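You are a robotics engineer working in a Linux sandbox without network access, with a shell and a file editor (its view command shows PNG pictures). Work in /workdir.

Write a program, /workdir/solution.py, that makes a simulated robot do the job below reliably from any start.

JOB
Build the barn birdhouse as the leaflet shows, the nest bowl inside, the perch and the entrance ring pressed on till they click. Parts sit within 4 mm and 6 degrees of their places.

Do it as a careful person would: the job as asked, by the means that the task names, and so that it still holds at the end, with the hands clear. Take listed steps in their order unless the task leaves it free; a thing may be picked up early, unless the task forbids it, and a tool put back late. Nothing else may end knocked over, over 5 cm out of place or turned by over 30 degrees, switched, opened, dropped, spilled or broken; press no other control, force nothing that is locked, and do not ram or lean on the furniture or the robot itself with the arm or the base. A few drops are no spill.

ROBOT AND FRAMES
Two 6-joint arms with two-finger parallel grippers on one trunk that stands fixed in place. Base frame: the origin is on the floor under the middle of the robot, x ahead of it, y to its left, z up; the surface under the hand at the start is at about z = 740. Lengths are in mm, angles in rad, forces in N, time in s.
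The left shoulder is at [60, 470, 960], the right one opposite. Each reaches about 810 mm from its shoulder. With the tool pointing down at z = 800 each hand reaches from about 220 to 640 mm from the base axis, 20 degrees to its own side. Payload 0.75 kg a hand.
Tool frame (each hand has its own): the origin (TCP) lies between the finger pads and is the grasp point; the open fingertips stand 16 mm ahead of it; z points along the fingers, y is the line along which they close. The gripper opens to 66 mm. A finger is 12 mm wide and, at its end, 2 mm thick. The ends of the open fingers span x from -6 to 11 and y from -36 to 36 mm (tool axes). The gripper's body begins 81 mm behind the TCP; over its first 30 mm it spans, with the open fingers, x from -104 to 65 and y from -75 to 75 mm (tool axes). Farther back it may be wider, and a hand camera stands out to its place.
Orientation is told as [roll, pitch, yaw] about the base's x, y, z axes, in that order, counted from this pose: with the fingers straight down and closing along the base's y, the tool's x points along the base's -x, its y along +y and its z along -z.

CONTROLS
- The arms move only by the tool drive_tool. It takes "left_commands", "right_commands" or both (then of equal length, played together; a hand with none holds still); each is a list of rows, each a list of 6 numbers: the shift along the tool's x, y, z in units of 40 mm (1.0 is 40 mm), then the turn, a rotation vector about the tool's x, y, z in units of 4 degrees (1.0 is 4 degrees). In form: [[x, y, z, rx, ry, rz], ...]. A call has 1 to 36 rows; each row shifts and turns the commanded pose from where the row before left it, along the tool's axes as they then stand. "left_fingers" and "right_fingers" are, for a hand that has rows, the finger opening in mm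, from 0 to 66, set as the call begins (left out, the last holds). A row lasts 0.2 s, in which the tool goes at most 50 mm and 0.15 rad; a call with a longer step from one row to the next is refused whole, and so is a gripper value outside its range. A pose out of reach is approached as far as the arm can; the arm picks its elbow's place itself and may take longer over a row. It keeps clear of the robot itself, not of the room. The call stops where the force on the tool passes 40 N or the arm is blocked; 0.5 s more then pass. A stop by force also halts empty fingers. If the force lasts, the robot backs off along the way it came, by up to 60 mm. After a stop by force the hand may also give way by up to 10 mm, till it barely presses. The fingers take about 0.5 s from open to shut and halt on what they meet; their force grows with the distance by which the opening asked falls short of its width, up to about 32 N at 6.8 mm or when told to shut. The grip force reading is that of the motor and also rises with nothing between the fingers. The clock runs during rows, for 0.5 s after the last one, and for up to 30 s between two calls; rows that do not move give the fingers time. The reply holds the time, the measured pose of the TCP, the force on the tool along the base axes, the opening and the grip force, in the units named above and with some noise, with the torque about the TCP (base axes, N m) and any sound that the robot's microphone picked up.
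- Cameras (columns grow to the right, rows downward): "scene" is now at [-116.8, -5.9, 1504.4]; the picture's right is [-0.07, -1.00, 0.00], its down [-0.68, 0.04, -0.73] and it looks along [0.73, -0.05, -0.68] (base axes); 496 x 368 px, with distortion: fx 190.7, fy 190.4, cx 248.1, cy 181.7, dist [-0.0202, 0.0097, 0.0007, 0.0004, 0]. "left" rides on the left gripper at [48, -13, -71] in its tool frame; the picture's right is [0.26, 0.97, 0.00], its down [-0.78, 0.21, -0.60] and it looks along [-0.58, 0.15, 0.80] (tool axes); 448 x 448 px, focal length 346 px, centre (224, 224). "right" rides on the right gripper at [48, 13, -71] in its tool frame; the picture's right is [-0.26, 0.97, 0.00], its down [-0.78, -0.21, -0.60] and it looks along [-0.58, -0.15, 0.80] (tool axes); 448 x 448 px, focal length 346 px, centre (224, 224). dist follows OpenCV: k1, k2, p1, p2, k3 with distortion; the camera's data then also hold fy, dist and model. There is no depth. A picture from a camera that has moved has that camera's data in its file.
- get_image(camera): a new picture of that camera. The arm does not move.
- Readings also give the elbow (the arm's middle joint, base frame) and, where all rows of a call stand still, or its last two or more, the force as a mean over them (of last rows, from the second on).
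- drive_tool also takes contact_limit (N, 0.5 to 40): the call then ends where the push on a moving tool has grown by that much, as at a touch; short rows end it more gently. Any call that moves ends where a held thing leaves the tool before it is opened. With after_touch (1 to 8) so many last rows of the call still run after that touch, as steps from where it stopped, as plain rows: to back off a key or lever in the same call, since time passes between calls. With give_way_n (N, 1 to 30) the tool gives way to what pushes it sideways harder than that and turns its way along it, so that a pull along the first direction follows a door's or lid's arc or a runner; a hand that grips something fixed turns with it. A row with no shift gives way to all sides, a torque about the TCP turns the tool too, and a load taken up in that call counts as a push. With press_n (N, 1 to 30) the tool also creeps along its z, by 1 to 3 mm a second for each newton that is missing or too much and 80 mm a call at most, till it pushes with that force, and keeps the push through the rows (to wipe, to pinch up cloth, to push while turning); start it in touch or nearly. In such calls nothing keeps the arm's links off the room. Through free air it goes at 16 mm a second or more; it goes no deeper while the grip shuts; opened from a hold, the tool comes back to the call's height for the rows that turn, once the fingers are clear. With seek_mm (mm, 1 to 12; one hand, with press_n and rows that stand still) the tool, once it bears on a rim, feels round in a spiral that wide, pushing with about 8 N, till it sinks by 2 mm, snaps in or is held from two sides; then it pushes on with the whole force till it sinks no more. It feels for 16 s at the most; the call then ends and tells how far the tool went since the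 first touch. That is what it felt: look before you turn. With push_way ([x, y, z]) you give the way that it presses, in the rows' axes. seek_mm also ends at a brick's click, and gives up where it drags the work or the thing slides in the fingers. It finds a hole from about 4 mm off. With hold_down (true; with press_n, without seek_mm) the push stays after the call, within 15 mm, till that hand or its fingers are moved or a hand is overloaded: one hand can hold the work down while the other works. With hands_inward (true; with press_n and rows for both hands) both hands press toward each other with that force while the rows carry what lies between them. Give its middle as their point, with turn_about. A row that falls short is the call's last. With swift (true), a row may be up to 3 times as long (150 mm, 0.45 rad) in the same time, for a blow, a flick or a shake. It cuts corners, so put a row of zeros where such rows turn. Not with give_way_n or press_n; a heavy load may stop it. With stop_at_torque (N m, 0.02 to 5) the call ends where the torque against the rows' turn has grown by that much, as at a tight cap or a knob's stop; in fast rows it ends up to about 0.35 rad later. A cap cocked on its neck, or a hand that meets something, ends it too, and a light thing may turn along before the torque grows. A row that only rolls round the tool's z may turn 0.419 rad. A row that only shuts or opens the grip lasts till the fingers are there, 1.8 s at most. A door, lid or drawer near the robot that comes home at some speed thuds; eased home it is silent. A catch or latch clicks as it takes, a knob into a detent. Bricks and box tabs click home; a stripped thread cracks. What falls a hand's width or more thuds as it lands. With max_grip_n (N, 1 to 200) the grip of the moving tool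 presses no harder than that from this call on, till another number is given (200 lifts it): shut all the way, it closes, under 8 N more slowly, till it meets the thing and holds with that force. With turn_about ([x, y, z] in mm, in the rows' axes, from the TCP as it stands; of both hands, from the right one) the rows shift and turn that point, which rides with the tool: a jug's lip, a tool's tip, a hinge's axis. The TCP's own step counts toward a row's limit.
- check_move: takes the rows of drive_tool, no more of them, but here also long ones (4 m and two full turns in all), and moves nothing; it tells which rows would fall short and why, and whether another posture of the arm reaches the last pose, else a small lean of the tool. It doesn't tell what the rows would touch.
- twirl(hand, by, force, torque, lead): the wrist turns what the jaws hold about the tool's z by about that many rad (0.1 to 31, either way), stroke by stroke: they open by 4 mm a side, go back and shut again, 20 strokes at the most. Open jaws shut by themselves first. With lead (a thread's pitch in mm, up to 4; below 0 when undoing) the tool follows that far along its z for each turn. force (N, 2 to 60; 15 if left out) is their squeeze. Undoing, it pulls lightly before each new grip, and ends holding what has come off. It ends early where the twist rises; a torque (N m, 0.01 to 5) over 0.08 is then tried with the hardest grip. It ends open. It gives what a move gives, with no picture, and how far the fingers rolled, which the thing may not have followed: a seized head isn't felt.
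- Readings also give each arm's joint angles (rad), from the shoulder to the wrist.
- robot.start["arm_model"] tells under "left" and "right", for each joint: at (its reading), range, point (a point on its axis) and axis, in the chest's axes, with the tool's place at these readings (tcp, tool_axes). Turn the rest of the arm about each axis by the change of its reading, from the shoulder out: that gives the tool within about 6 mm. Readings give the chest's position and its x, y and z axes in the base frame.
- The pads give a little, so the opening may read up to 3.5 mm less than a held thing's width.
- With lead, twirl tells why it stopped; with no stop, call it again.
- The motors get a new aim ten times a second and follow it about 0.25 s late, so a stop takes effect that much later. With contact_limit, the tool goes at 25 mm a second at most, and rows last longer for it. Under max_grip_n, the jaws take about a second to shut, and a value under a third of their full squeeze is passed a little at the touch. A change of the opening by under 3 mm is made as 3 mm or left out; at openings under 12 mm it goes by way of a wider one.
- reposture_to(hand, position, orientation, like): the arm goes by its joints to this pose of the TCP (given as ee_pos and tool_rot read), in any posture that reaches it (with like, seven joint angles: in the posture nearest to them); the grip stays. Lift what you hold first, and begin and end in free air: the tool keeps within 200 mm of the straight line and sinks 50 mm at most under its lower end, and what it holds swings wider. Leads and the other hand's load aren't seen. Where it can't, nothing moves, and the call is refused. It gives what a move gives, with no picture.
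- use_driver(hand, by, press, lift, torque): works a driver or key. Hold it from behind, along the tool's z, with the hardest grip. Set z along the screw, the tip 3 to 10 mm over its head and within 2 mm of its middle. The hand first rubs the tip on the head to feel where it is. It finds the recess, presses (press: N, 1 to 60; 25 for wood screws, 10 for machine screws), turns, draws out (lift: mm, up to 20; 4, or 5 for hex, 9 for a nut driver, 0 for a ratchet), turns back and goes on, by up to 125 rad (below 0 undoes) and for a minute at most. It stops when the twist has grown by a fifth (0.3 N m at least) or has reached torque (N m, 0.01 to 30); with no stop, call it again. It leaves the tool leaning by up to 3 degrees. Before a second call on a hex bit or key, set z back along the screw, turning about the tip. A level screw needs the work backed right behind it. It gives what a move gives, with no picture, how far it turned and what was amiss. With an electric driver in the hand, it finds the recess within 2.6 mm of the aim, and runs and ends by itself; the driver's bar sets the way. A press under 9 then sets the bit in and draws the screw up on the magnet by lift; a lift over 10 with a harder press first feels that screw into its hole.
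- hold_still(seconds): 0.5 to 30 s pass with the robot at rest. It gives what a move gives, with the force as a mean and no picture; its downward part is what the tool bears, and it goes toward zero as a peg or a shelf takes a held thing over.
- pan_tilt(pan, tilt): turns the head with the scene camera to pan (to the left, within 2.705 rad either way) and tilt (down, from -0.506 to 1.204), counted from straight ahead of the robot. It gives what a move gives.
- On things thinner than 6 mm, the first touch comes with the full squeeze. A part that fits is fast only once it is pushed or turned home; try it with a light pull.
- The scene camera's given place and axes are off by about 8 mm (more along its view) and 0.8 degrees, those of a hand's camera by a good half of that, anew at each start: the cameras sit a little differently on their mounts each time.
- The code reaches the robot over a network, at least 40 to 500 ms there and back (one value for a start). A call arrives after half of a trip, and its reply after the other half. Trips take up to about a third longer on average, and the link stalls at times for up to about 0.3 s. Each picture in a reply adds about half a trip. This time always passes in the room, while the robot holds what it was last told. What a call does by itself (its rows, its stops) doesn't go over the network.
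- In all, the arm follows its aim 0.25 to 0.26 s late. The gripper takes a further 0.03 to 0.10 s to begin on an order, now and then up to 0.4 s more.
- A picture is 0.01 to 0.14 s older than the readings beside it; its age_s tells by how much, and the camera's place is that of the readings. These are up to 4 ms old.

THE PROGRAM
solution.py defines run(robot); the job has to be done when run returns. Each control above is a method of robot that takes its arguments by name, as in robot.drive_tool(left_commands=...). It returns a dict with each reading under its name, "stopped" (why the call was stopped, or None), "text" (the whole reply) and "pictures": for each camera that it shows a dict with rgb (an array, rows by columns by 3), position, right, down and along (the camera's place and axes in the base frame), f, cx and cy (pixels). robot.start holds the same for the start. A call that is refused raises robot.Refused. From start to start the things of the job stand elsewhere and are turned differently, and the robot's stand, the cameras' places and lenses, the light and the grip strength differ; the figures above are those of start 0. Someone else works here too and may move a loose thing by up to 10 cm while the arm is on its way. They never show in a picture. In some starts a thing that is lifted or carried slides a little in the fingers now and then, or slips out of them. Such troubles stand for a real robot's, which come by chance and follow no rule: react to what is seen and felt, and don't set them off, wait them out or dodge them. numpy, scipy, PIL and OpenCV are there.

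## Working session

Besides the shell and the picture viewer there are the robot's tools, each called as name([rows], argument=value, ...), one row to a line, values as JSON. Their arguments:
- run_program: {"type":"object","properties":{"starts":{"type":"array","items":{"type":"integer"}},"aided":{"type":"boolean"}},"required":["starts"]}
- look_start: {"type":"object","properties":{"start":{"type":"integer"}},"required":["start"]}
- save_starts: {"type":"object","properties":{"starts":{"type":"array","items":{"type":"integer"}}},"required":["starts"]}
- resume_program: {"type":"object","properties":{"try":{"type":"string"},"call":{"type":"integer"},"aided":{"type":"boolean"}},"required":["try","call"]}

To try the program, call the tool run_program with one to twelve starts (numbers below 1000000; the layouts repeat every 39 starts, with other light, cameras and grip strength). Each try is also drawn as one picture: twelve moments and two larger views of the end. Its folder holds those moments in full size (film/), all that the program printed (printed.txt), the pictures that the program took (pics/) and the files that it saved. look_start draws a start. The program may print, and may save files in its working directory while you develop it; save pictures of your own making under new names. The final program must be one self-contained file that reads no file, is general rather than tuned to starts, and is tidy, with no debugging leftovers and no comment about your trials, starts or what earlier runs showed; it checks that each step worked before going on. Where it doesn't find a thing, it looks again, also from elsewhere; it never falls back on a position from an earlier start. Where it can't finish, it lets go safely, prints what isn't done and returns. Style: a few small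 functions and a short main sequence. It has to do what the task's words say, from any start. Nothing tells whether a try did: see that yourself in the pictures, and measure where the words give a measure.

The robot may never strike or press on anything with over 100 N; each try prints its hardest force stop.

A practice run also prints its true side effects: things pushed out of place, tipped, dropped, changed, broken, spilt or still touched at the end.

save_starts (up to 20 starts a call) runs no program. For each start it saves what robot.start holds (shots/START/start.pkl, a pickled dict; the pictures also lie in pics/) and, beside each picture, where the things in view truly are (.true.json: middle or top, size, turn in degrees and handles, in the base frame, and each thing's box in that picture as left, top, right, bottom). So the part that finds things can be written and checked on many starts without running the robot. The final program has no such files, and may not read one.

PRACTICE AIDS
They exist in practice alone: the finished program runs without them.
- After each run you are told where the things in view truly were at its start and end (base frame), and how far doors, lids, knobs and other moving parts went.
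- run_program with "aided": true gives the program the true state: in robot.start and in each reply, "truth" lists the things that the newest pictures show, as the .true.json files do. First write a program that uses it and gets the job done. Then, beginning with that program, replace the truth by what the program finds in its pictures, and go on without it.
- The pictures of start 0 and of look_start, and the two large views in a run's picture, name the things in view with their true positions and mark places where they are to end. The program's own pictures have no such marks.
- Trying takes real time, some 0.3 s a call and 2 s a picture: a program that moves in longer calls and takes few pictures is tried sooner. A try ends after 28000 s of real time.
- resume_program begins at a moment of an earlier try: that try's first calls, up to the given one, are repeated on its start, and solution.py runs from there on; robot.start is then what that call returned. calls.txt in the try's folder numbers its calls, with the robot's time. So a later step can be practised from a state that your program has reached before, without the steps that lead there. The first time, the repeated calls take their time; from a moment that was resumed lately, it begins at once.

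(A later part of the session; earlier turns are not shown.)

```bash
cd /workdir && cat src/sa_build.py src/sb_main.py
```

```text
# ---------------------------------------------------------------- handling the parts

class Handler(Scout):
    """Picks parts up, carries them and puts them down."""

    def __init__(self, robot):
        super().__init__(robot)
        self.places, self.snapped, self.oriented = {}, set(), set()

    def behold(self, hand, name, scale=1):
        self.eyes.take(hand)
        self.world.slacken(name, scale)
        return self.eyes.measure(name)

    def pick(self, name, move):
        world, hand, arm, part = self.world, move.hand, self.arms[move.hand], PARTS[name]

        def tool(back):
            return world.pose(name) @ move.grasp @ shift(0, 0, -back)
        self.arms[OTHER[hand]].park()
        arm.travel(backward(hand, tool(BACK_OFF)), part.opening)
        for back in (26, 17) if name == "floor" else (20, 0):
            if not self.behold(hand, name, .7):
                raise Lost(name)
            arm.glide(tool(back), 7)
        arm.settle(tool(back), 1)
        if back:
            arm.glide(tool(0), 4)
            log('      entered', to_twist(inv(tool(0)) @ arm.tool()) * [1, 1, 1, 57, 57, 57])
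        if (inv(tool(0)) @ arm.tool())[2, 3] < (-5.5 if back else -3.5) or gap(tool(0), arm.tool())[0] > 7:
            world.blocked.append(tool(0))
            self.let_go(hand, name)
            raise Trouble(f"the way to the {name} is blocked")
        width = arm.grip(0)
        log('gripped', name, width, to_twist(inv(tool(0)) @ arm.tool()) * [1, 1, 1, 57, 57, 57])
        if abs(width - part.width + 1) > 5:
            self.let_go(hand, name)
            raise Trouble(f"the fingers missed the {name}")
        out = (world.pose("floor") @ part.mouth)[:3, 2] if world.parent[name] == "floor" else Z
        self.move, self.source = move, world.pose(name, "board")
        askew = to_twist(shift(-PAD) @ inv(tool(0)) @ arm.tool() @ shift(PAD)) * [1, 0, 1, 0, 1, 0]
        world.put(name, hand, inv(move.grasp @ about(PAD, to_pose(askew))), spread(.8, .8))
        arm.load, arm.unladen = name, arm.sag
        if name == "floor":
            arm.sag = arm.sag + LADEN
            arm.follow(skid(world, hand, arm.carried()), free=False)
            log('skid', arm.joints())
        arm.glide(shift(out * part.lift) @ arm.tool(), 5, free=False)
        self.check_hold(hand, name, 2)
        log('in hand', name, world.opening[hand], to_twist(shift(-PAD) @ world.pose(name, hand) @ move.grasp @ shift(PAD)) * [1, 1, 1, 57, 57, 57])

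    def check_hold(self, hand, name, scale=1):
        if self.world.opening[hand] < 3 or not self.behold(hand, name, scale):
            raise Lost(name)

    def let_go(self, hand, name):
        arm = self.arms[hand]
        arm.sag, arm.load = arm.unladen if arm.load else arm.sag, None
        arm.grip(PARTS[name].opening)
        arm.glide(arm.tool() @ shift(0, 0, -BACK_OFF), 7)

    def lower(self, hand, name, frame, look=True):
        """Stands the held part at a pose."""
        arm, above = self.arms[hand], 7 + 12 * (name in RACKED)

        def tool(height):
            return shift(0, 0, height) @ frame @ inv(self.world.pose(name, hand))
        arm.travel(backward(hand, tool(PARTS[name].lift)))
        if look:
            self.check_hold(hand, name)
        arm.glide(tool(above), 7)
        arm.settle(tool(above), 2)
        arm.glide(tool(-5), 2, free=False)

    def regrip(self, hand, name):
        """Stands a part that has slid in the fingers where it came from, and takes hold of it anew."""
        world, arm = self.world, self.arms[hand]
        if name in LOOSE:
            return self.set_down(hand, name, world.pose("board") @ self.source)
        self.lower(hand, name, world.pose("board") @ self.source)
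        self.check_hold(hand, name, 2)
        tool = world.pose(name) @ self.move.grasp
        arm.grip(PARTS[name].width + 8)
        arm.glide(tool, 3)
        arm.settle(tool, 1.5)
        arm.grip(0)
        world.put(name, hand, inv(self.move.grasp), spread(1.5, 1.5))
        arm.glide(shift(Z * PARTS[name].lift) @ arm.tool(), 5, free=False)
        self.check_hold(hand, name, 2)

    def set_down(self, hand, name, frame):
        world = self.world
        self.lower(hand, name, frame)
        log('set down', to_twist(inv(frame) @ world.pose(name)) * [1, 1, 1, 57, 57, 57])
        reached = world.pose(name)
        yaw = np.degrees(to_twist(reached @ inv(frame))[5])
        self.eyes.rest(name, shift(reached[:2, 3], frame[2, 3]) @ spin(Z, yaw) @ pose(frame[:3, :3]), 2.5, 2.5)
        self.let_go(hand, name)
        if not self.behold(hand, name):
            raise Lost(name)

    def shift_aside(self, name, site):
        move, frame = relay(self.world, name, site)
        log('relay', name, move.hand, move.ease, frame[:3, 3])
        self.pick(name, move)
        self.set_down(move.hand, name, frame)

    def drag(self, hand, grasp, way):
        """Slides the board over the table by one of its racks."""
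        world, arm = self.world, self.arms[hand]

        def tool(back):
            return world.pose("board") @ grasp @ shift(0, 0, -back)
        self.arms[OTHER[hand]].park()
        arm.travel(backward(hand, tool(BACK_OFF)), RACK_OPENING)
        self.eyes.take(hand)
        self.eyes.measure_all(world.known())
        arm.glide(tool(0), 7)
        arm.settle(tool(0), 1.5)
        if abs(arm.grip(0) - 24) < 4:
            point = carry(arm.tool(), PAD)
            with contextlib.suppress(Trouble):
                arm.haul(way)
            self.follow_board(point, (carry(arm.tool(), PAD) - point) * [1, 1, 0])
        arm.grip(RACK_OPENING)
        arm.glide(arm.tool() @ shift(0, 0, -BACK_OFF), 7)
        self.locate_board(hand)

    def follow_board(self, point, moved):
        """Notes that a point of the board has moved; pulled off its middle, the board turns as well."""
        board = self.world.pose("board")
        lever = (point - board[:3, 3]) * [1, 1, 0]
        yaw = np.degrees(np.cross(lever, moved)[2] / (lever @ lever + 230 ** 2))
        log('board moved', moved, yaw)
        move = adjoint(inv(board) @ shift(point))
        cover = move @ spread((3, 3, .2), (.1, .1, 2)) @ move.T
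        self.world.put("board", None, shift(moved) @ about(point, spin(Z, yaw)) @ board, cover)

    def locate_board(self, hand):
        """Measures the board anew by the house and by what else stands on it."""
        point = self.world.pose("floor")[:3, 3]
        for slant in (1, .3, 2):
            wish = unit(unit((point - SHOULDER[hand]) * [1, 1, 0]) * slant - Z)
            if self.watch(hand, point, 280, wish, ignore=SHAPES) and (self.eyes.measure("floor") or self.eyes.spot("floor")):
                self.eyes.measure_all(self.world.known())
                return log('board', to_twist(self.world.pose('board')) * [1, 1, 1, 57, 57, 57])
        raise Trouble("the floor is not to be seen")

    def splay(self):
        """How much farther apart the gables' tops are than their feet."""
        return np.subtract(*[carry(self.world.pose(name, "floor"), Z * NOTCH)[1] for name in GABLES]) - 108

    def square_up(self):
        """Leans both gables against the walls with a fingertip each, as the beam's friction keeps them splayed."""
        world, touches = self.world, {}

        def tool(hand, depth):
            touch, inward = touches[hand]
            return world.pose("floor") @ shift(inward * depth) @ touch
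        for arm in self.arms.values():
            arm.park()
        for hand, name in zip(HANDS, GABLES):
            touches[hand] = nudging(world, hand, name)
            self.arms[hand].travel(backward(hand, tool(hand, -40)), 0)
            self.eyes.take(hand)
            self.eyes.measure_all(["floor", name])
            self.arms[hand].glide(tool(hand, -9), 8)
            self.arms[hand].settle(tool(hand, -9), 1)
        for hand, arm in self.arms.items():
            arm.follow(backward(hand, [tool(hand, depth) for depth in np.linspace(-8, 2, 8)]), free=False)
            log('nudge', hand, to_twist(inv(world.pose('floor', None)) @ arm.tool() @ inv(touches[hand][0]))[:3], (world.pose(hand, 'floor') - touches[hand][0])[:3, 3])
        for hand, arm in self.arms.items():
            arm.glide(tool(hand, -40), 8)
        for name in [*GABLES, "beam"]:
            world.put(name, "floor", self.places[name], world.slack(name) * 2)

    def clinch(self, name, hand, fitting=None):
        """Squeezes the perch or the ring home, with one finger behind the gable. True at its snap."""
        arm, (opening, width), grasp = self.arms[hand], PINCHES[name][2:], pinching(self.world, name, hand)
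        clear, reached, heard = (148 - grasp[2, 3]) / -grasp[2, 2], opening, ""

        def tool(back):
            return self.world.pose("floor") @ grasp @ shift(0, 0, -back)
        arm.travel(backward(hand, tool(clear)), opening)
        if not self.behold(hand, "floor") | self.eyes.measure("front gable"):
            raise Lost("floor")
        with contextlib.suppress(Trouble):
            arm.glide(tool(3), 7)
            arm.settle(tool(3), 1.2)
            arm.glide(tool(0), 1.5, free=False)
            if norm((inv(tool(0)) @ arm.tool())[:3, 3] * [1, .6, .7]) < 4:
                reached, heard = arm.grip(width - 12), arm.heard
                log('clinch', hand, grasp[:3, 2], reached, heard, arm.reply[hand + '_gripper_force'], to_twist(inv(tool(0)) @ arm.tool()) * [1, 1, 1, 57, 57, 57])
            if fitting and abs(reached - width) < 3 and not SNAP.search(heard):
                heard = fitting.rock(tool(0)[:3, 2])
        if SNAP.search(heard):
            self.snapped.add(name)
        else:
            self.world.blocked.append(tool(0))
        arm.grip(opening)
        arm.glide(tool(clear), 8)
        self.world.slacken("floor", 2)
        if reached < width - 5 and name not in self.snapped:
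            raise Lost(name)
        return name in self.snapped


SNAP = re.compile("snap|click")
PECKS = [(0, 0), (0, 0), (0, .6), (0, -.6), (.6, 0), (-.6, 0), (0, 1.2), (0, -1.2)]
# For parts that go in by one edge first: the sides that edge may be on, and stations (mm to that side, mm up, tilt).
INTO_SLOT = [(-2, 2, 10), (-2, -3, 10), (2, -3.5, 10), (2, -4, 0), (.6, -7, 0)]
HOOKS = {"flower gable": ([Y], INTO_SLOT), "front gable": ([-Y], INTO_SLOT),
         "beam": ([X, -X], [(-3, 2, 18), (-3, -4, 18), (1.8, -4, 18), (1.8, -4, 0), (.6, -7, 0)]),
         "ring": ([Y], [(2, 1, 8), (2, -2.5, 8), (-1.5, -3, 8), (-1.2, -4, 2), (-.5, -5.5, 1)])}


class Fitting:
    """Brings a held part to its place. Motions are told in the mouth's frame, from where the part begins to enter."""

    def __init__(self, builder, name):
        self.builder, self.world, self.name, self.part = builder, builder.world, name, PARTS[name]
        self.hand, self.place = builder.move.hand, self.part.place @ builder.move.turn
        self.arm, self.cameras, self.hosts = builder.arms[self.hand], [self.hand], HOSTS.get(name, ["floor"])
        self.tip = inv(self.place) @ self.part.mouth @ shift(0, 0, -self.part.depth)
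        self.hold = self.world.pose(name, self.hand) @ self.tip
        self.weights = np.r_[1, 1, .3, np.maximum(self.part.half[::-1] * .5, 12), max(self.part.half.max() * .8, 12)]

    def mouth(self):
        """The mouth's pose, as the parts that form it really stand."""
        frames = [self.world.pose(host) @ inv(self.builder.places[host]) for host in self.hosts]
        if len(frames) == 1:
            return frames[0] @ self.part.mouth
        ends = [carry(frame, self.part.mouth[:3, 3] + Y * y) for frame, y in zip(frames, (54, -54))]
        return pose((self.world.pose("floor") @ self.part.mouth)[:3, :3], np.mean(ends, 0))

    def tool(self, motion):
        return self.mouth() @ motion @ inv(self.hold)

    def reached(self):
        return inv(self.mouth()) @ self.world.pose(self.name) @ self.tip

    def sunk(self):
        """How deep the part is in, at its highest corner."""
        corners = carry(self.reached(), level(rect(*self.part.half * 1.6), 0))
        return 0 if norm(corners.mean(0)[:2]) > 3 else -corners[:, 2].max()

    def report(self, tag):
        log(tag, to_twist(self.reached()) * [1, 1, 1, 57, 57, 57], round(self.sunk(), 1))

    def sight(self):
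        """Measures the part and the house with the cameras that are on them."""
        world, eyes, seen, beside = self.world, self.builder.eyes, set(), set()
        bearing = list(dict.fromkeys(["floor", *self.hosts]))
        others = [name for name in self.builder.places if name not in [*bearing, self.name, "bowl"]]
        for name in [*bearing, *others, self.name]:
            world.slacken(name, .6 if name == "floor" else 1)
        for hand in self.cameras:
            eyes.take(hand)
            seen |= {name for name in bearing if eyes.measure(name, far=name not in seen)}
            beside |= set(eyes.measure_all(others))
            seen |= {name for name in [self.name] if eyes.measure(name, far=name not in seen)}
        self.report('sight')
        if self.name not in seen:
            raise Lost(self.name)
        if not seen & set(bearing) and len(beside) < 2:
            raise Lost("floor")

    def hover(self, motion, within):
        self.hold = self.world.pose(self.name, self.hand) @ self.tip
        self.arm.glide(self.tool(shift(0, 0, 4) @ motion), 4)
        self.arm.settle(self.tool(motion), within, self.hold, self.weights)
        self.report('hover')

    def slide(self, motions, short=False):
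        tools = np.array([self.tool(motion) for motion in motions])
        self.arm.follow(self.arm.supple(tools, self.hold, self.weights) if short else backward(self.hand, tools), free=False)
        self.report('slide')
        self.sight()

    def approach(self):
        other, point = OTHER[self.hand], carry(self.mouth(), (0, 0, 14))
        aside = np.sign(self.part.mouth[1, 3]) * (self.name in GABLES)
        self.arm.travel(backward(self.hand, self.tool(shift(0, aside * 14, 24))))
        wish = unit(unit((point - SHOULDER[other]) * [1, 1, 0]) - Z * .5) * .6
        if "panel" in self.name:
            wish = wish * .6 - self.mouth()[:3, 2] * .7
        if self.name in PINCHES:
            wish = self.world.pose("floor")[:3, :3] @ (X - Z * .4)
        if self.name != "bowl" and self.builder.post(other, point, 200, wish, ignore=[self.name]):
            self.cameras.insert(0, other)
        self.sight()
        self.hover(shift(0, aside * 2, 6), 1.6)

    def hampered(self):
        """Whether the part has slid so far in the fingers that the hand can't bring it home."""
        slid = norm(carry(inv(self.builder.move.grasp) @ self.world.pose(self.hand, self.name), PAD) - PAD)
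        joints = backward(self.hand, self.tool(shift(0, 0, -self.part.depth)))
        clear = Room(self.world, self.hand, [self.name]).clearance(joints, self.part.width)[0]
        log('hampered?', round(slid, 1), round(clear, 1), round(leeway(joints), 2))
        return slid > 16 or slid > 4 and (clear < -1 or leeway(joints) < -.05)

    def circling(self, radius, z):
        """A rubbing motion. On the roof it keeps across the ridge, as the gables would tilt along it."""
        angles, twist = np.linspace(0, 4 * np.pi, 20), radius / max(self.part.half.max(), 25)
        sizes = np.minimum(angles / np.pi, 1) * np.minimum(4 - angles / np.pi, 1)
        return [shift(radius * size * np.cos(angle), radius * size * np.sin(angle) * (self.name not in ROOF), z)
                @ spin(Z, np.degrees(twist * size * np.sin(angle * 1.5)) * .7) for angle, size in zip(angles, sizes)]

    def hook(self):
        """Tilts one edge into the mouth, draws it against the rim and swings the part on. False if there is no room."""
        (sides, stations), options = HOOKS[self.name], []
        rows = np.vstack([np.linspace(first, second, 4, False) for first, second in zip(stations, stations[1:])])
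        room = Room(self.world, self.hand, SHAPES)
        for side in sides:
            edge = side * (self.part.half @ np.abs(side[:2]))
            motions = [shift(side * mm + Z * z) @ about(edge, spin(np.cross(Z, side), tilt)) for mm, z, tilt in rows]
            joints = backward(self.hand, [self.tool(motion) for motion in motions])
            options.append((min(leeway(joints).min() * 100 + 4, room.clearance(joints, 20).min() - 6), side[0], motions))
        value, _, motions = max(options)
        log('hook', [round(option[0], 1) for option in options])
        if value > 0:
            self.hover(motions[0], .8)
            self.slide(motions[1:])
        return value > 0

    def enter(self):
        """Gets the part's end into its mouth: by hooking it, by straight tries a little apart, and by feeling round."""
        for attempt, aim in enumerate(PECKS):
            self.sight()
            if not (self.name in HOOKS and (attempt % 2 == 0 or self.name == "ring") and self.hook()):
                self.hover(shift(aim, 1.8), .5)
                self.slide([shift(aim, z) for z in np.linspace(1, -3.5, 6)], short=True)
            for radius in (1.3, 2.3)[:attempt // 3 if self.name in (*GABLES, *ROOF, "perch") else attempt + 1]:
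                if self.sunk() < 1.4:
                    self.slide(self.circling(radius, -3.5))
            if self.sunk() >= 1.4:
                return
            self.arm.glide(self.tool(shift(0, 0, 6)), 3)
        raise Trouble(f"the {self.name} does not go in")

    def seat(self):
        """Slides the part home, or as far as it goes before its snap."""
        depth = self.part.depth - 2 * (self.name in PINCHES)
        for radius, beyond in ((0, 1), (1, 2), (1.8, 4), (2.5, 6)):
            if self.sunk() > depth - 1.6 - .8 * (self.name in ROOF):
                return
            zs = np.linspace(-max(self.sunk(), 3), -depth - beyond, 8)
            self.slide([shift(0, 0, z) for z in zs] + (self.circling(radius, zs[-1]) if radius else []))
            if self.sunk() < .5:
                break
        if self.sunk() < depth / 2:
            raise Trouble(f"the {self.name} sticks")

    def rock(self, way):
        """Presses in the rim that lies along a way, while the other hand squeezes the near one. Gives what is heard."""
        far, self.arm.heard = unit(way @ self.mouth()[:3, :3] * [1, 1, 0]), ""
        for push, tilt in ((3, 2), (6, 4), (10, 4), (0, 0)):
            if tilt == 0 or not SNAP.search(self.arm.heard):
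                motion = shift(0, 0, -self.part.depth - push) @ about(-24 * far, spin(np.cross(Z, far), tilt))
                self.arm.glide(self.tool(motion), 3, free=False)
                log('rock', push, tilt, self.arm.heard, self.world.opening, to_twist(self.reached()) * [1, 1, 1, 57, 57, 57])
        return self.arm.heard

    def straighten(self):
        """Draws a leaning roof back over the floor's middle by the part that sits on it."""
        for gain in (1, 1.5, 2):
            lean = (self.world.pose(self.name, "floor") - self.place)[1, 3]
            log('lean', round(lean, 1), [round((self.world.pose(g, 'floor') @ shift(0, 0, 125))[1, 3], 1) for g in GABLES])
            if abs(lean) < 1.5:
                return
            self.slide([shift(0, -lean * gain * share, -self.part.depth) for share in (.3, .6, 1)])

    def release(self):
        offset = to_twist(inv(self.place) @ self.world.pose(self.name, "floor"))
        self.world.put(self.name, "floor", self.place, spread(1.5, 1.5), offset * .7)
        self.builder.places[self.name] = self.place
        self.builder.let_go(self.hand, self.name)
        self.sight()


class Builder(Handler):
    """Works through the leaflet, taking up each part from the state that it is in."""

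    def site(self):
        """Where the floor is, or is to go: near enough for both arms, the path toward the right one."""
        if "floor" in self.places:
            return self.world.pose("floor")
        board = self.world.pose("board")
        return shift(carry(board, (-98, 12 - board[1, 3], 26)))

    def in_the_way(self, name):
        world, site = self.world, self.site()
        plot = inv([site @ shift(0, -10, 0)]), np.array([[80, 90, 100]])
        near = distances(carry(world.pose(name), HULLS[name]), plot).min()
        return near < 12 or near < 60 and mounting(world, name, site).ease < 2

    def misplaced(self, name):
        if name == "floor" or name in self.snapped:
            return False
        part, frame = PARTS[name], self.world.pose(name, "floor")
        middle = shift(SHAPES[name].boxes[0].mean(0))
        mm, degrees = min([gap(frame @ like @ middle, part.place @ middle) for like in part.alike], key=lambda miss: miss[1])
        if len(part.alike) > 4:
            degrees = np.degrees(np.arccos(np.clip(frame[:3, 2] @ part.place[:3, 2], -1, 1)))
        log('off', name, round(mm, 1), round(degrees, 1))
        return (mm > 4.7 or degrees > 8) if name in PINCHES else (mm > 3.2 or degrees > 5)

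    def at_the_brink(self, name):
        return carry(self.world.pose(name, "board"), HULLS[name])[:, 0].min() < -168

    def clear_of(self, hinders):
        """Moves one loose part that hinders aside. True if none does."""
        for name in SMALL:
            if name in self.world.parent and name not in self.places and hinders(name):
                self.shift_aside(name, self.site())
                return False
        return True

    def racks(self, side):
        """The empty racks on one side of the board, or else all of them."""
        names = [name for name in RACKED if RACKED[name][1, 3] * side > 0]
        return [name for name in names if name in self.places] or names

    def drawn(self, side):
        """How far one side of the board has come from where it was."""
        return carry(self.world.pose("board"), Y * side * 220) - carry(self.home, Y * side * 220)

    def fetch_loose(self, name):
        """Picks a loose part up, or moves it to where it is better taken."""
        if name in ("perch", "hat") and name not in self.oriented:
            self.orient_hat() if name == "hat" else self.orient_perch()
            self.oriented.add(name)
        if name != "floor" or self.clear_of(self.in_the_way):
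            move = mounting(self.world, name, self.site())
            log('plan', name, move.hand, round(move.ease, 1), 'z', move.grasp[:3, 2])
            self.pick(name, move) if move.ease > 1 else self.shift_aside(name, self.site())

    def fetch_racked(self, name):
        """Draws a part from its rack, or first the board nearer."""
        move, side = mounting(self.world, name, self.site()), np.sign(RACKED[name][1, 3])
        log('plan', name, move.hand, round(move.ease, 1), 'z', move.grasp[:3, 2])
        way = -X * (50 if move.ease < -10 else 28)
        hold = move.ease < 1.5 and norm(self.drawn(side)) < 70 and handle(self.world, self.racks(side), way)
        if not hold and move.ease < -1.5:
            raise Trouble(f"the {name} is out of reach")
        if not hold:
            self.pick(name, move)
        elif self.clear_of(self.at_the_brink):
            self.drag(*hold, way)

    def return_board(self):
        """Pushes the board back if it was drawn far."""
        for _ in range(4):
            side = max((1, -1), key=lambda side: norm(self.drawn(side)))
            way = -self.drawn(side) * [1, 1, 0]
            hold = norm(way) > 36 and handle(self.world, self.racks(side), way)
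            if not hold:
                break
            self.drag(*hold, way)
        if norm(self.drawn(0)) > 45:
            raise Trouble("the board is not back in its place")

    def fit(self, name):
        if name == "floor":
            self.set_down(self.move.hand, name, self.site())
            self.places[name] = EYE
            return
        fitting = self.f = Fitting(self, name)
        fitting.approach()
        if fitting.hampered():
            fitting.arm.glide(fitting.tool(shift(0, 0, 24)), 4)
            self.arms[OTHER[fitting.hand]].park()
            return self.regrip(fitting.hand, name)
        try:
            fitting.enter()
            fitting.seat()
            if name == "ring" and not any(self.clinch(name, OTHER[fitting.hand], fitting) for _ in range(3)):
                raise Trouble("the ring did not click")
        except Trouble:
            fitting.arm.glide(fitting.tool(shift(0, 0, 24)), 4)
            raise
        if name in ROOF:
            fitting.straighten()
        fitting.release()
        if name == "beam":
            log('splay', self.splay())
        if name == "beam" and self.splay() > 1.3:
            self.square_up()

    def advance(self, name):
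        """Takes the next step with a part. True once it is in place."""
        world = self.world
        if name not in world.parent:
            raise Lost(name)
        elif world.parent[name] in HANDS:
            self.fit(name)
        elif name not in self.places:
            self.fetch_loose(name) if name in LOOSE else self.fetch_racked(name)
        elif self.misplaced(name):
            del self.places[name]
        elif name in PINCHES and name not in self.snapped:
            self.arms["left"].park()
            if not self.clinch(name, "right"):
                raise Trouble(f"the {name} did not click")
            world.put(name, "floor", self.places[name], spread(1, 1))
        else:
            return True
        return False

    def refind(self, name):
        """Looks for a lost part: in the fingers, where it last was, and then all over the board."""
        world = self.world
        for hand, arm in self.arms.items():
            if arm.load == name:
                if world.opening[hand] > 3 and self.regard(OTHER[hand], name):
                    return
                if world.opening[hand] > 3:
                    self.lower(hand, name, world.pose("board") @ self.source, look=False)
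                self.let_go(hand, name)
        if name == "floor":
            hand = self.nearer(world.pose(name)[:3, 3])
            with contextlib.suppress(Trouble):
                return self.locate_board(hand)
            self.overview([name])
            return self.locate_board(hand)
        last = [world.pose(name)[:3, 3]] if name in world.parent else []
        world.forget(name)
        self.oriented.discard(name)
        place = self.places.pop(name, PARTS[name].place)
        if last and norm(last[0] - (self.site() @ place)[:3, 3]) < 40 and self.inspect(name, "floor", place):
            self.places[name] = place
        elif name in LOOSE:
            self.sweep([name], [np.r_[point[:2], BOARD + 15] for point in last])
        else:
            self.inspect(name, "board", RACKED[name])

    def mount(self, name):
        troubles = 0
        for _ in range(30):
            try:
                if self.advance(name):
                    return
            except Trouble as trouble:
                print(f"{name}: {trouble}")
                log('TROUBLE', trouble)
                troubles += 1
                if troubles > 5:
                    raise
                if isinstance(trouble, Lost):
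                    self.refind(trouble.name)
                elif name in LOOSE and self.world.parent[name] in HANDS and troubles % 2 == 0:
                    self.oriented.discard(name)
                    self.regrip(self.move.hand, name)
        raise Trouble(f"the {name} does not get to its place")

    def review(self):
        """Looks the house over from both sides. Gives the parts that are not in place."""
        seen = {"floor", "bowl"}
        for hand in HANDS:
            self.arms[OTHER[hand]].park()
            point = carry(self.world.pose("floor"), (0, 0, 110))
            if self.watch(hand, point, 260, unit(point - SHOULDER[hand]), ignore=self.places):
                for name in self.places:
                    self.world.slacken(name)
                seen |= {name for name in self.places if name != "bowl" and self.eyes.measure(name, far=name not in seen)}
        log('review', seen)
        return [name for name in PARTS if name not in self.places or self.misplaced(name)]

    def retire(self):
        """Puts back what a hand still holds, and takes both hands away."""
        for hand, arm in self.arms.items():
            if arm.load:
                name = arm.load
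                with contextlib.suppress(Trouble, self.robot.Refused):
                    arm.glide(shift(0, 0, 30) @ arm.tool())
                    self.set_down(hand, name, self.world.pose("board") @ self.source)
        for arm in self.arms.values():
            with contextlib.suppress(Trouble, self.robot.Refused):
                if arm.load:
                    self.let_go(arm.hand, arm.load)
                arm.park()


def run(robot):
    builder = Builder(robot)
    try:
        builder.survey()
        for name in PARTS:
            builder.mount(name)
        builder.return_board()
        undone = builder.review()
    except (Trouble, robot.Refused) as trouble:
        print("Stopped:", trouble)
        undone = [name for name in PARTS if name not in builder.places]
    builder.retire()
    print("Not in place: " + ", ".join(undone) if undone else "The birdhouse is built.")
```

```bash
cd /workdir && cat src/s8_plan.py src/s9_scout.py
```

```text
# ---------------------------------------------------------------- grasps, places and plans

BACK_OFF, RACK_OPENING = 45, 46
LEANS = (-55, -45, -35, -20, 0, 10, 20, 30, 38, 45)


def holds(points, leans=LEANS, yaws=(0,), liked=20, base=EYE):
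    """Tool poses in a part's frame that close along its y and lean about it, with a cost for each."""
    return [(base @ spin(Z, yaw) @ pose(DOWN, point) @ spin(Y, lean) @ shift(-PAD), abs(lean - liked) / 15 + .7 * k)
            for yaw in yaws for k, point in enumerate(points) for lean in leans]


class Part:
    """How a part is held, and where and how it goes in. Place and mouth are in the floor's frame.

    Spare grasps serve only to move the part about on the board."""

    def __init__(self, width, grasps, alike, place, mouth, depth, half, play=24, lift=32, spare=()):
        self.width, self.opening, self.lift = width, min(width + play, OPEN), lift
        self.grasps, self.costs = map(np.array, zip(*grasps, *spare))
        self.spare = np.arange(len(self.grasps)) >= len(grasps)
        self.alike = np.array([spin(Z, yaw) for yaw in range(0, 360, alike)])
        self.place, self.mouth, self.depth, self.half = place, mouth, depth, np.array(half)


def wall_part(x):
    grasps = holds([(5, 0, 86), (25, 0, 86)], range(10, 71, 10), liked=40)
    return Part(8, grasps, 180, shift(x, 0, 0) @ spin(Z, 90), shift(x, 0, 0), TAB, (4, 28))


def gable_part(y, alike):
    grasps = holds([(29, 0, 104), (42, 0, 96)], range(10, 81, 10), range(0, alike, 180), 45)
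    return Part(8, grasps, alike, shift(0, y, 0), shift(0, y, 0), TAB, (36, 4), play=30)


def panel_part(side):
    def on_slope(along, out):
        x, z = EAVE + along * UPHILL + out * OUTWARD
        return shift(side * x, 0, z) @ spin(Y, side * SLOPE)
    grasps = holds([(69, 0, 14), (69, 0, 0)], range(30, 91, 10), liked=55)
    place = on_slope(20.65, 4) @ spin(Y, -side * 90) @ spin(Z, 90)
    return Part(8, grasps, 180, place, on_slope(24.85, 11), 11, (8, 58))


def on_front(out, z):
    return shift(0, -58 - out, z) @ UPRIGHT


def on_ridge(z, yaw=0):
    return shift(0, 0, NOTCH + z) @ spin(Z, yaw)


CROSSWISE = spin(Z, 90)
PARTS = {
    "floor": Part(29, holds([(0, -33.3, -2), (0, 33.3, -2)], LEANS[2:-1], range(0, 360, 90), 10), 360, EYE, EYE, 0, (0, 0), play=8, lift=42),
    "bowl": Part(52, holds([(0, 0, 24)]) + holds([(0, 0, 28)], (-60, -55, 35), liked=0), 10, shift(0, 0, -14), EYE, 14, (21, 21)),
    "far wall": wall_part(54), "near wall": wall_part(-54),
    "flower gable": gable_part(54, 180), "front gable": gable_part(-54, 360),
    "perch": Part(13, holds([(8, 0, 2.5)], (30, 38), (0,), 38, spin(Y, -90))
                  + holds([(-8, 0, 2.5)], (-55, -48), (180,), 0, spin(Y, -90)), 15,
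                  on_front(18, PEG), on_front(8.8, PEG), 8.8, (3, 3),
                  play=16, spare=holds([(x, 0, 2.5) for x in (0, 10, -10)], LEANS[2:], (0, 180), 10, spin(Y, -90))),
    "ring": Part(48, holds([(0, 0, 2.5)], liked=0), 15, on_front(6, HOLE), on_front(6, HOLE), 6, (17, 17)),
    "beam": Part(13, holds([(x, 0, 15) for x in (0, 25, -25, 50, -50)], base=CROSSWISE), 180,
                 on_ridge(0), on_ridge(11), 11, (7, 58),
                 spare=holds([(2.5, 0, 33)], (35, 45, 55), liked=0) + holds([(2.5, 0, 34.5)], (68, 80, 90), liked=0)),
    "first panel": panel_part(1), "second panel": panel_part(-1),
    "cupola": Part(28, holds([(0, 0, 17)]), 90, on_ridge(24), on_ridge(35), 11, (5, 5)),
    "hat": Part(26, holds([(0, 0, 18.5)], yaws=(0, 90)), 180, on_ridge(52), on_ridge(59), 7, (5, 5)),
    "vane": Part(49, holds([(0, 1, 31)], base=CROSSWISE) + holds([(0, -1, 31)], base=inv(CROSSWISE)), 360,
                 on_ridge(75.5, 180), on_ridge(75.5), 12.7, (6, 3)),
}


GABLES = ["flower gable", "front gable"]
ROOF = ["beam", "first panel", "second panel", "cupola", "hat", "vane"]
HOSTS = {"perch": GABLES[1:], "ring": GABLES[1:], "beam": GABLES, "first panel": GABLES, "second panel": GABLES,
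         "cupola": ["beam"], "hat": ["cupola"], "vane": ["hat"]}
# For the parts that click: how the fingers lie for the squeeze, how far they stay back from its middle,
# their opening, and their width at the click.
PINCHES = {"perch": (holds([(0, 0, 0)], (5,), (180,), 5, shift(0, -73, PEG)), 5.5, OPEN, 43),
           "ring": (holds([(0, 0, 0)], range(-50, -19, 5), (0,), -40, shift(0, -61, HOLE)), 21, 42, 19)}
RING_HOLD = unit((-.24, .34, .91))


def pinching(world, name, hand):
    """The tool's pose on the floor for squeezing a part home against the front gable."""
    (grasps, short, opening, _), options = PINCHES[name], []
    room = Room(world, hand, [name] + GABLES[1:] * (name == "perch"))
    for grasp, cost in grasps:
        grasp = grasp @ shift(0, 0, -short)
        tool = world.pose("floor") @ grasp
        joints = backward(hand, [tool @ shift(0, 0, -back) for back in range(0, 61, 10)])
        value = min(leeway(joints).min() * 60, room.clearance(joints, opening).min() * 2, 3)
        options += [(value - cost - 2 * world.tried(tool), len(options), grasp)] * int(value > -4)
    if not options:
        raise Trouble(f"there is no room to press the {name} on")
    log('pinching', max(options)[:2])
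    return max(options)[2]


def ease(world, name, frame, way=Z * 30, rough=False):
    """How much room (mm) there is to hold a part at a pose, by hand, like pose and grasp; negative if none."""
    part, values = PARTS[name], []
    tools = (frame @ part.alike)[:, None] @ part.grasps
    for hand in HANDS:
        joints = backward(hand, np.stack([tools, tools @ shift(0, 0, -BACK_OFF), shift(way) @ tools], 2))
        value = np.minimum(leeway(joints).min(2) * 80, 12)
        if not rough and (value > 0).any():
            room = Room(world, hand, [name], PARK[OTHER[hand]])
            clear = room.clearance(joints[value > 0].reshape(-1, 6), part.opening, nimble=3)
            value[value > 0] = np.minimum(value[value > 0], clear.reshape(-1, 3).min(1))
        value[world.tried(tools)] = -1
        awkward = (joints[:, :, 0, [3, 5]] ** 2).sum(-1) / 30 + np.maximum(1.1 - joints[..., 2].min(2), 0)
        if name == "floor":
            value = np.minimum(value, np.maximum(75 - 60 * joints[:, :, 0, 1], 4))
        values.append(value / (1 + awkward))
    return np.array(values)


def ease_at_place(world, name, site):
    """The ease of putting a part in. The ring is held so that the other hand gets at it."""
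    part = PARTS[name]
    way = (site @ part.mouth)[:3, 2] * (part.depth + 15)
    askew = ((part.place @ part.alike)[:, None] @ part.grasps)[..., :3, 0] @ RING_HOLD < .98
    return np.where(part.spare | askew & (name == "ring"), -20, ease(world, name, site @ part.place, way))


class Move:
    """The easiest hand and grasp for carrying a part, from the ease at both ends."""

    def __init__(self, name, picking, placing):
        part, value = PARTS[name], np.minimum(picking.max(1), placing.max(1))
        side, grasp = np.unravel_index((value - part.costs + 20 * (value > 1) + 10 * (value > 2.5)).argmax(), value.shape)
        like = part.alike[picking[side, :, grasp].argmax()]
        self.ease, self.hand, self.grasp = value[side, grasp], HANDS[side], like @ part.grasps[grasp]
        self.turn = part.alike[placing[side, :, grasp].argmax()] @ inv(like)


def foreseen(world, name, site):
    """The world as it should be when a part's turn comes."""
    future = copy.deepcopy(world)
    for earlier in itertools.takewhile(lambda other: other != name, PARTS):
        future.put(earlier, None, site @ PARTS[earlier].place, 0)
    return future


def mounting(world, name, site):
    future = foreseen(world, name, site)
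    return Move(name, ease(future, name, future.pose(name)), ease_at_place(future, name, site))


def crowded(world, name, rest, stands, margin):
    """Whether anything is within the margin round a part that rests on the board at each of these stands."""
    flat = carry(rest, HULLS[name])
    spans = zip(flat.min(0)[:2] - margin + 8, flat.max(0)[:2] + margin - 8)
    grid = level(list(itertools.product(*[np.linspace(a, b, 2 + int((b - a) / 16)) for a, b in spans])), 9)
    points = grid @ stands[:, :3, :3].transpose(0, 2, 1) + stands[:, None, :3, 3]
    return distances(points, world.obstacles([name], ground=False)).min(1) < 8


def resting_places(world, name, rest, site, margin):
    """Free poses on the board for a loose part."""
    spots = np.array([shift(x, y, 0) for x in range(-140, 141, 20) for y in range(-375, 376, 25)])
    yaws = np.array([spin(Z, yaw) for yaw in range(0, 1 if name in ("bowl", "ring") else 360, 30)])
    stands = (spots[:, None] @ yaws).reshape(-1, 4, 4)
    corners = np.array(list(itertools.product(*carry(rest, SHAPES[name].boxes[0]).T)))
    corners = corners @ stands[:, :3, :3].transpose(0, 2, 1) + stands[:, None, :3, 3]
    stands = world.pose("board") @ stands[(np.abs(corners[..., :2]) < [190 if name == "floor" else 162, 392]).all((1, 2))]
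    if name == "floor":
        return stands[~crowded(world, name, rest, stands, 10)] @ rest
    stands = stands[~crowded(world, name, rest, stands, margin)]
    return stands[~crowded(foreseen(world, name, site), name, rest, stands, margin)] @ rest


def relays(world, name, rest, site, goal, margin):
    """Moves to resting places, each with the lesser of its own ease and that of going on to the goal."""
    source, future = world.pose(name), foreseen(world, name, site)
    picking, near, ranked = ease(world, name, source), site if name == "floor" else source, []
    places = resting_places(world, name, rest, site, margin)
    for frame in sorted(places, key=lambda frame: np.dot(gap(frame, near), (1, .5)))[:900]:
        there = ease(world, name, frame, rough=True).max(1)
        first, second = np.minimum(picking.max(1), there).max(), np.minimum(there, goal.max(1)).max()
        if first > 1:
            ranked.append((-min(first, second, 8), len(ranked), frame))
    for _, rank, frame in sorted(ranked)[:60]:
        move = Move(name, picking, ease(world, name, frame))
        if move.ease > 1:
            value = min(move.ease, Move(name, ease(future, name, frame), goal).ease)
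            yield value, -rank, move, frame @ move.turn
            if value > 6:
                return


def relay(world, name, site):
    """A move to a resting place from which a part gets on more easily. Gives the move and the pose."""
    goal = ease_at_place(foreseen(world, name, site), name, site)
    for margin in (40, 16):
        options = list(relays(world, name, LOOSE[name][2][0], site, goal, margin))
        if options and max(options)[0] > 2.5 or name == "floor":
            break
    if not options and name == "beam":
        raising = np.where(PARTS[name].spare & (PARTS[name].costs < 4), 12, -20) + 0 * goal
        options = list(relays(world, name, shift(0, 0, 7) @ spin(Y, 90), site, raising, 16))
    if not options:
        raise Trouble(f"the {name} is out of reach")
    return max(options)[2:]


def skid(world, hand, load):
    """Joint rows that slide the gripped floor over the board till the shoulder has the strength to lift it."""
    tool, room, options = world.pose(hand), Room(world, hand, ["floor"]), []
    for angle, steps in itertools.product(range(0, 360, 15), range(1, 18)):
        rows = backward(hand, [shift(spin(Z, angle)[:3, 0] * 10 * k + Z * 8) @ tool for k in range(steps)])
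        options.append((max(rows[-1, 1] - 1.06, 0) * 200 + steps, len(options), rows))
    least = min(room.clearance(options[0][2], 29, load)[0] - .5, 6)
    return next(rows for *_, rows in sorted(options) if room.clearance(rows, 29, load).min() > least)


def handle(world, racks, way):
    """The hand and the tool's pose on the board for sliding it along a way by one of these racks, or None."""
    options = []
    for rack, hand in itertools.product(racks, HANDS):
        base, end = shift(RACKED[rack][:2, 3], 0) @ CROSSWISE, RACKS[rack][1] / 2 - 12
        grasps, costs = map(np.array, zip(*holds([(0, 0, 10), (end, 0, 10)], LEANS[4:], (0, 180), 20, base)))
        tools, room = world.pose("board") @ grasps, Room(world, hand, rival=PARK[OTHER[hand]])
        joints = backward(hand, np.stack([tools, shift(way + unit(way) * 18) @ tools, tools @ shift(0, 0, -BACK_OFF)], 1))
        for grasp, cost, rows in zip(grasps, costs, joints):
            clear = room.clearance(rows[::2], RACK_OPENING).min()
            options.append((min(leeway(rows).min() * 40, clear * 4, 14) - cost, len(options), hand, grasp))
    log('handle', max(options)[:3])
    return max(options)[2:] if max(options)[0] > 0 else None


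VIEWS = np.array([spin(Z, azimuth) @ spin(Y, 90 + elevation) @ spin(Z, roll) for azimuth in range(0, 360, 15)
                  for elevation in (12, 25, 38, 50, 62, 75) for roll in range(0, 360, 30)])


def nudging(world, hand, gable):
    """The tool's pose on the floor with the tips of its shut fingers on the outside of an upright gable."""
    inward = -unit(PARTS[gable].place[:3, 3])
    turns = VIEWS[VIEWS[:, :3, 2] @ inward > .65]
    tips = np.vstack([finger_section(0, side, 16) for side in (-1, 1)])
    foremost = tips[(inward @ turns[:, :3, :3] @ tips.T).argmax(1)]
    tools = shift(Z * 96 - X * 38 - inward * 58) @ turns @ np.array([shift(-tip) for tip in foremost])
    joints = backward(hand, world.pose("floor") @ np.stack([shift(-back * inward) @ tools for back in (0, 14, 40)], 1))
    clear = Room(world, hand).clearance(joints[:, 1], 0, nimble=3)
    value = np.minimum(np.minimum(leeway(joints).min(1) * 80, clear - 14), 12)
    if value.max() < 0:
        raise Trouble(f"there is no room to touch the {gable}")
    log('nudging', value.max())
    return tools[(value + tools[:, :3, 2] @ inward * 8 - np.abs(joints[:, 0, [3, 5]]).sum(1)).argmax()], inward


def vantages(world, hand, point, distance, wish, unlike=(), ignore=()):
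    """Postures with a free view of a point, best first: along the wished direction, and unlike earlier ones."""
    reaches = [shift(point) @ VIEWS @ shift(0, 0, -distance * scale) for scale in (1, 1.3)]
    cameras = np.vstack(reaches) @ spin(X, -11)
    joints = backward(hand, cameras @ inv(world.pose(hand + " eye", hand)))
    cost = norm(unit(point - cameras[:, :3, 3]) - unit(wish), axis=1) * norm(wish) * 1500
    cost += norm((joints - world.joints(hand)) * LEVERS, axis=1) * .4 + np.repeat([0, 250], len(VIEWS))
    if len(unlike):
        cost -= norm((joints[:, None] - unlike) * [1.5, 1.5, 1.5, 1, 1.5, .6], axis=2).min(1) * 500
    room, sight = Room(world, hand), Room(world, hand, ignore)
    for k in sorted(np.flatnonzero(leeway(joints) > .06), key=cost.__getitem__):
        ray = point + np.outer(np.linspace(25, distance * .8, 20), unit(cameras[k, :3, 3] - point))
        if sight.free(ray).min() > 4 and room.clearance(joints[k], OPEN)[0] > 28:
            yield joints[k]

# ---------------------------------------------------------------- finding the parts

SMALL = ("beam", "bowl", "hat", "ring", "cupola", "perch")
SWEEPS = [(-60, -290), (-60, 290), (-80, 150), (-80, -100), (110, -90), (110, 60), (90, 330), (-150, 380),
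          (-150, -380), (60, -380), (170, 250)]


class Scout:
    """Moves the hand cameras about to calibrate the arms and to find things."""

    def __init__(self, robot):
        self.robot, self.world = robot, World()
        self.arms = {hand: Arm(robot, self.world, hand) for hand in HANDS}
        self.eyes = Eyes(robot, self.world)

    def post(self, hand, point, distance, wish, unlike=(), ignore=()):
        """Turns a hand's camera on a point. False where the arm can't get a view."""
        for joints in itertools.islice(vantages(self.world, hand, point, distance, wish, unlike, ignore), 3):
            with contextlib.suppress(Trouble):
                self.arms[hand].travel(joints, OPEN)
                return True
        return False

    def watch(self, hand, *view, **options):
        if self.post(hand, *view, **options):
            self.eyes.take(hand)
            return True
        return False

    def nearer(self, point):
        """The hand on a point's side, or else the empty one; the other arm is parked."""
        hand = min(HANDS, key=lambda hand: (bool(self.arms[hand].load), norm(point - SHOULDER[hand])))
        self.arms[OTHER[hand]].park()
        return hand

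    def overview(self, names):
        """Finds large things with the head's camera."""
        for arm in self.arms.values():
            arm.park()
        for pan, tilt in ((0, .9), (-.25, .8), (.25, 1)):
            self.robot.pan_tilt(pan=pan, tilt=tilt)
            self.eyes.take("scene")
            if all(self.eyes.spot(name) for name in names):
                return
        raise Trouble(f"the {' or the '.join(names)} is not in sight")

    def calibrate(self, hand):
        """Views the floor from unlike postures, which tells the arm's errors."""
        used = []
        self.arms[OTHER[hand]].park()
        for distance in (300, 250, 280, 230, 250):
            if self.watch(hand, self.world.pose("floor")[:3, 3], distance, -Z * .4, used):
                used.append(self.world.joints(hand))
                if self.eyes.measure("floor", far=False) or self.eyes.spot("floor"):
                    self.eyes.measure_all([name for name in self.world.known() if name != "floor"])
                    for name in self.missing(SMALL) * (len(used) > 2):
                        self.eyes.spot(name)

    def missing(self, names):
        return [name for name in names if name not in self.world.parent]

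    def sweep(self, names, first=()):
        """Looks over the board place by place, and then closer at what was glimpsed, till these things are found."""
        places = [*first, *carry(self.world.pose("board"), level(SWEEPS, 15))]
        glimpsed = []
        for point in places:
            if self.missing(names) and self.watch(self.nearer(point), point, 290, -Z, ignore=SHAPES):
                self.eyes.measure_all(self.world.known())
                for name in self.missing(names):
                    if not self.eyes.spot(name):
                        glimpsed += [(name, place) for place in self.eyes.glimpses(name)]
        for k, (name, point) in enumerate(glimpsed[:12]):
            again = any(norm(point - other) < 30 for _, other in glimpsed[:k])
            wish = -Z + unit(point - SHOULDER[HANDS[int(point[1] < 0)]]) * again
            if self.missing([name]) and self.watch(self.nearer(point), point, 190, wish):
                self.eyes.spot(name)

    def regard(self, hand, name):
        """Measures a part that the other hand holds. True if it is seen."""
        frame = self.world.pose(name) @ shift(SHAPES[name].boxes[0].mean(0))
        for wish in (frame[:3, 1], -frame[:3, 1], -Z):
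            if self.watch(hand, frame[:3, 3], 220, wish, ignore=[name]):
                self.world.slacken(name, 2)
                if self.eyes.measure(name):
                    return True
        return False

    def inspect(self, name, parent, frame):
        """Looks for a thing at a given seat, from one side after another. True if it is there."""
        point = carry(self.world.pose(parent) @ frame, SHAPES[name].boxes[0].mean(0))
        for wish in (X - Z, Y - Z, -Y - Z):
            self.world.put(name, parent, frame, spread(1.5, 1.5))
            if self.watch(self.nearer(point), point, 230, wish * .6, ignore=[name]) and self.eyes.measure(name):
                return True
        self.world.forget(name)
        return False

    def close_up(self, name, wish):
        """Measures a loose part from near by. Gives how far the camera is toward its z, 0 if it isn't seen."""
        point = self.world.pose(name)[:3, 3]
        if self.watch(self.nearer(point), point, 150, wish * 2, ignore=[name]):
            if self.eyes.measure(name) or self.eyes.spot(name):
                return unit(self.world.pose(self.eyes.eye, name)[:3, 3])[2]
        return 0

    def orient_hat(self):
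        """Tells which way the hat's slot runs, by its dark."""
        if not any(self.close_up("hat", wish - Z) > .45 for wish in (0, X * .4, Y * .4)):
            raise Lost("hat")
        along, across = [self.eyes.brightness("hat", level(np.outer([-5, 5], way), 23.5)) for way in np.eye(2)]
        log('orient hat', along, across)
        self.eyes.rest("hat", self.world.pose("hat") @ (EYE if along < across else CROSSWISE), 1, 2)

    def orient_perch(self):
        """Tells which end of the perch has the dark socket."""
        axis, socket = self.world.pose("perch")[:3, 2], np.zeros(3)
        for wish in (axis - Z * .6, -axis - Z * .6, axis - Z, -axis - Z):
            toward = self.close_up("perch", wish)
            if abs(toward) > .45:
                inner, rim = np.array([[self.eyes.brightness("perch", level(circle(radius), z))
                                        for z in np.linspace(15, 21, 13) * np.sign(toward)] for radius in (2.4, 3.9)])
                socket += ((rim - inner).max() - .26) * np.sign(toward) * self.world.pose("perch")[:3, 2]
                log('orient perch', toward, (rim - inner).max(), socket)
            if norm(socket) > .4:
                break
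        if not socket.any():
            raise Lost("perch")
        frame = self.world.pose("perch")
        self.eyes.rest("perch", frame @ (EYE if socket @ frame[:3, 2] < 0 else spin(X, 180)), 1, 2)

    def survey(self):
        self.overview(["board", "floor"])
        for name, frame in RACKED.items():
            self.world.put(name, "board", frame, spread(.8, 1))
        for hand in HANDS:
            self.calibrate(hand)
        self.sweep(SMALL)
        self.home = self.world.pose("board")
```

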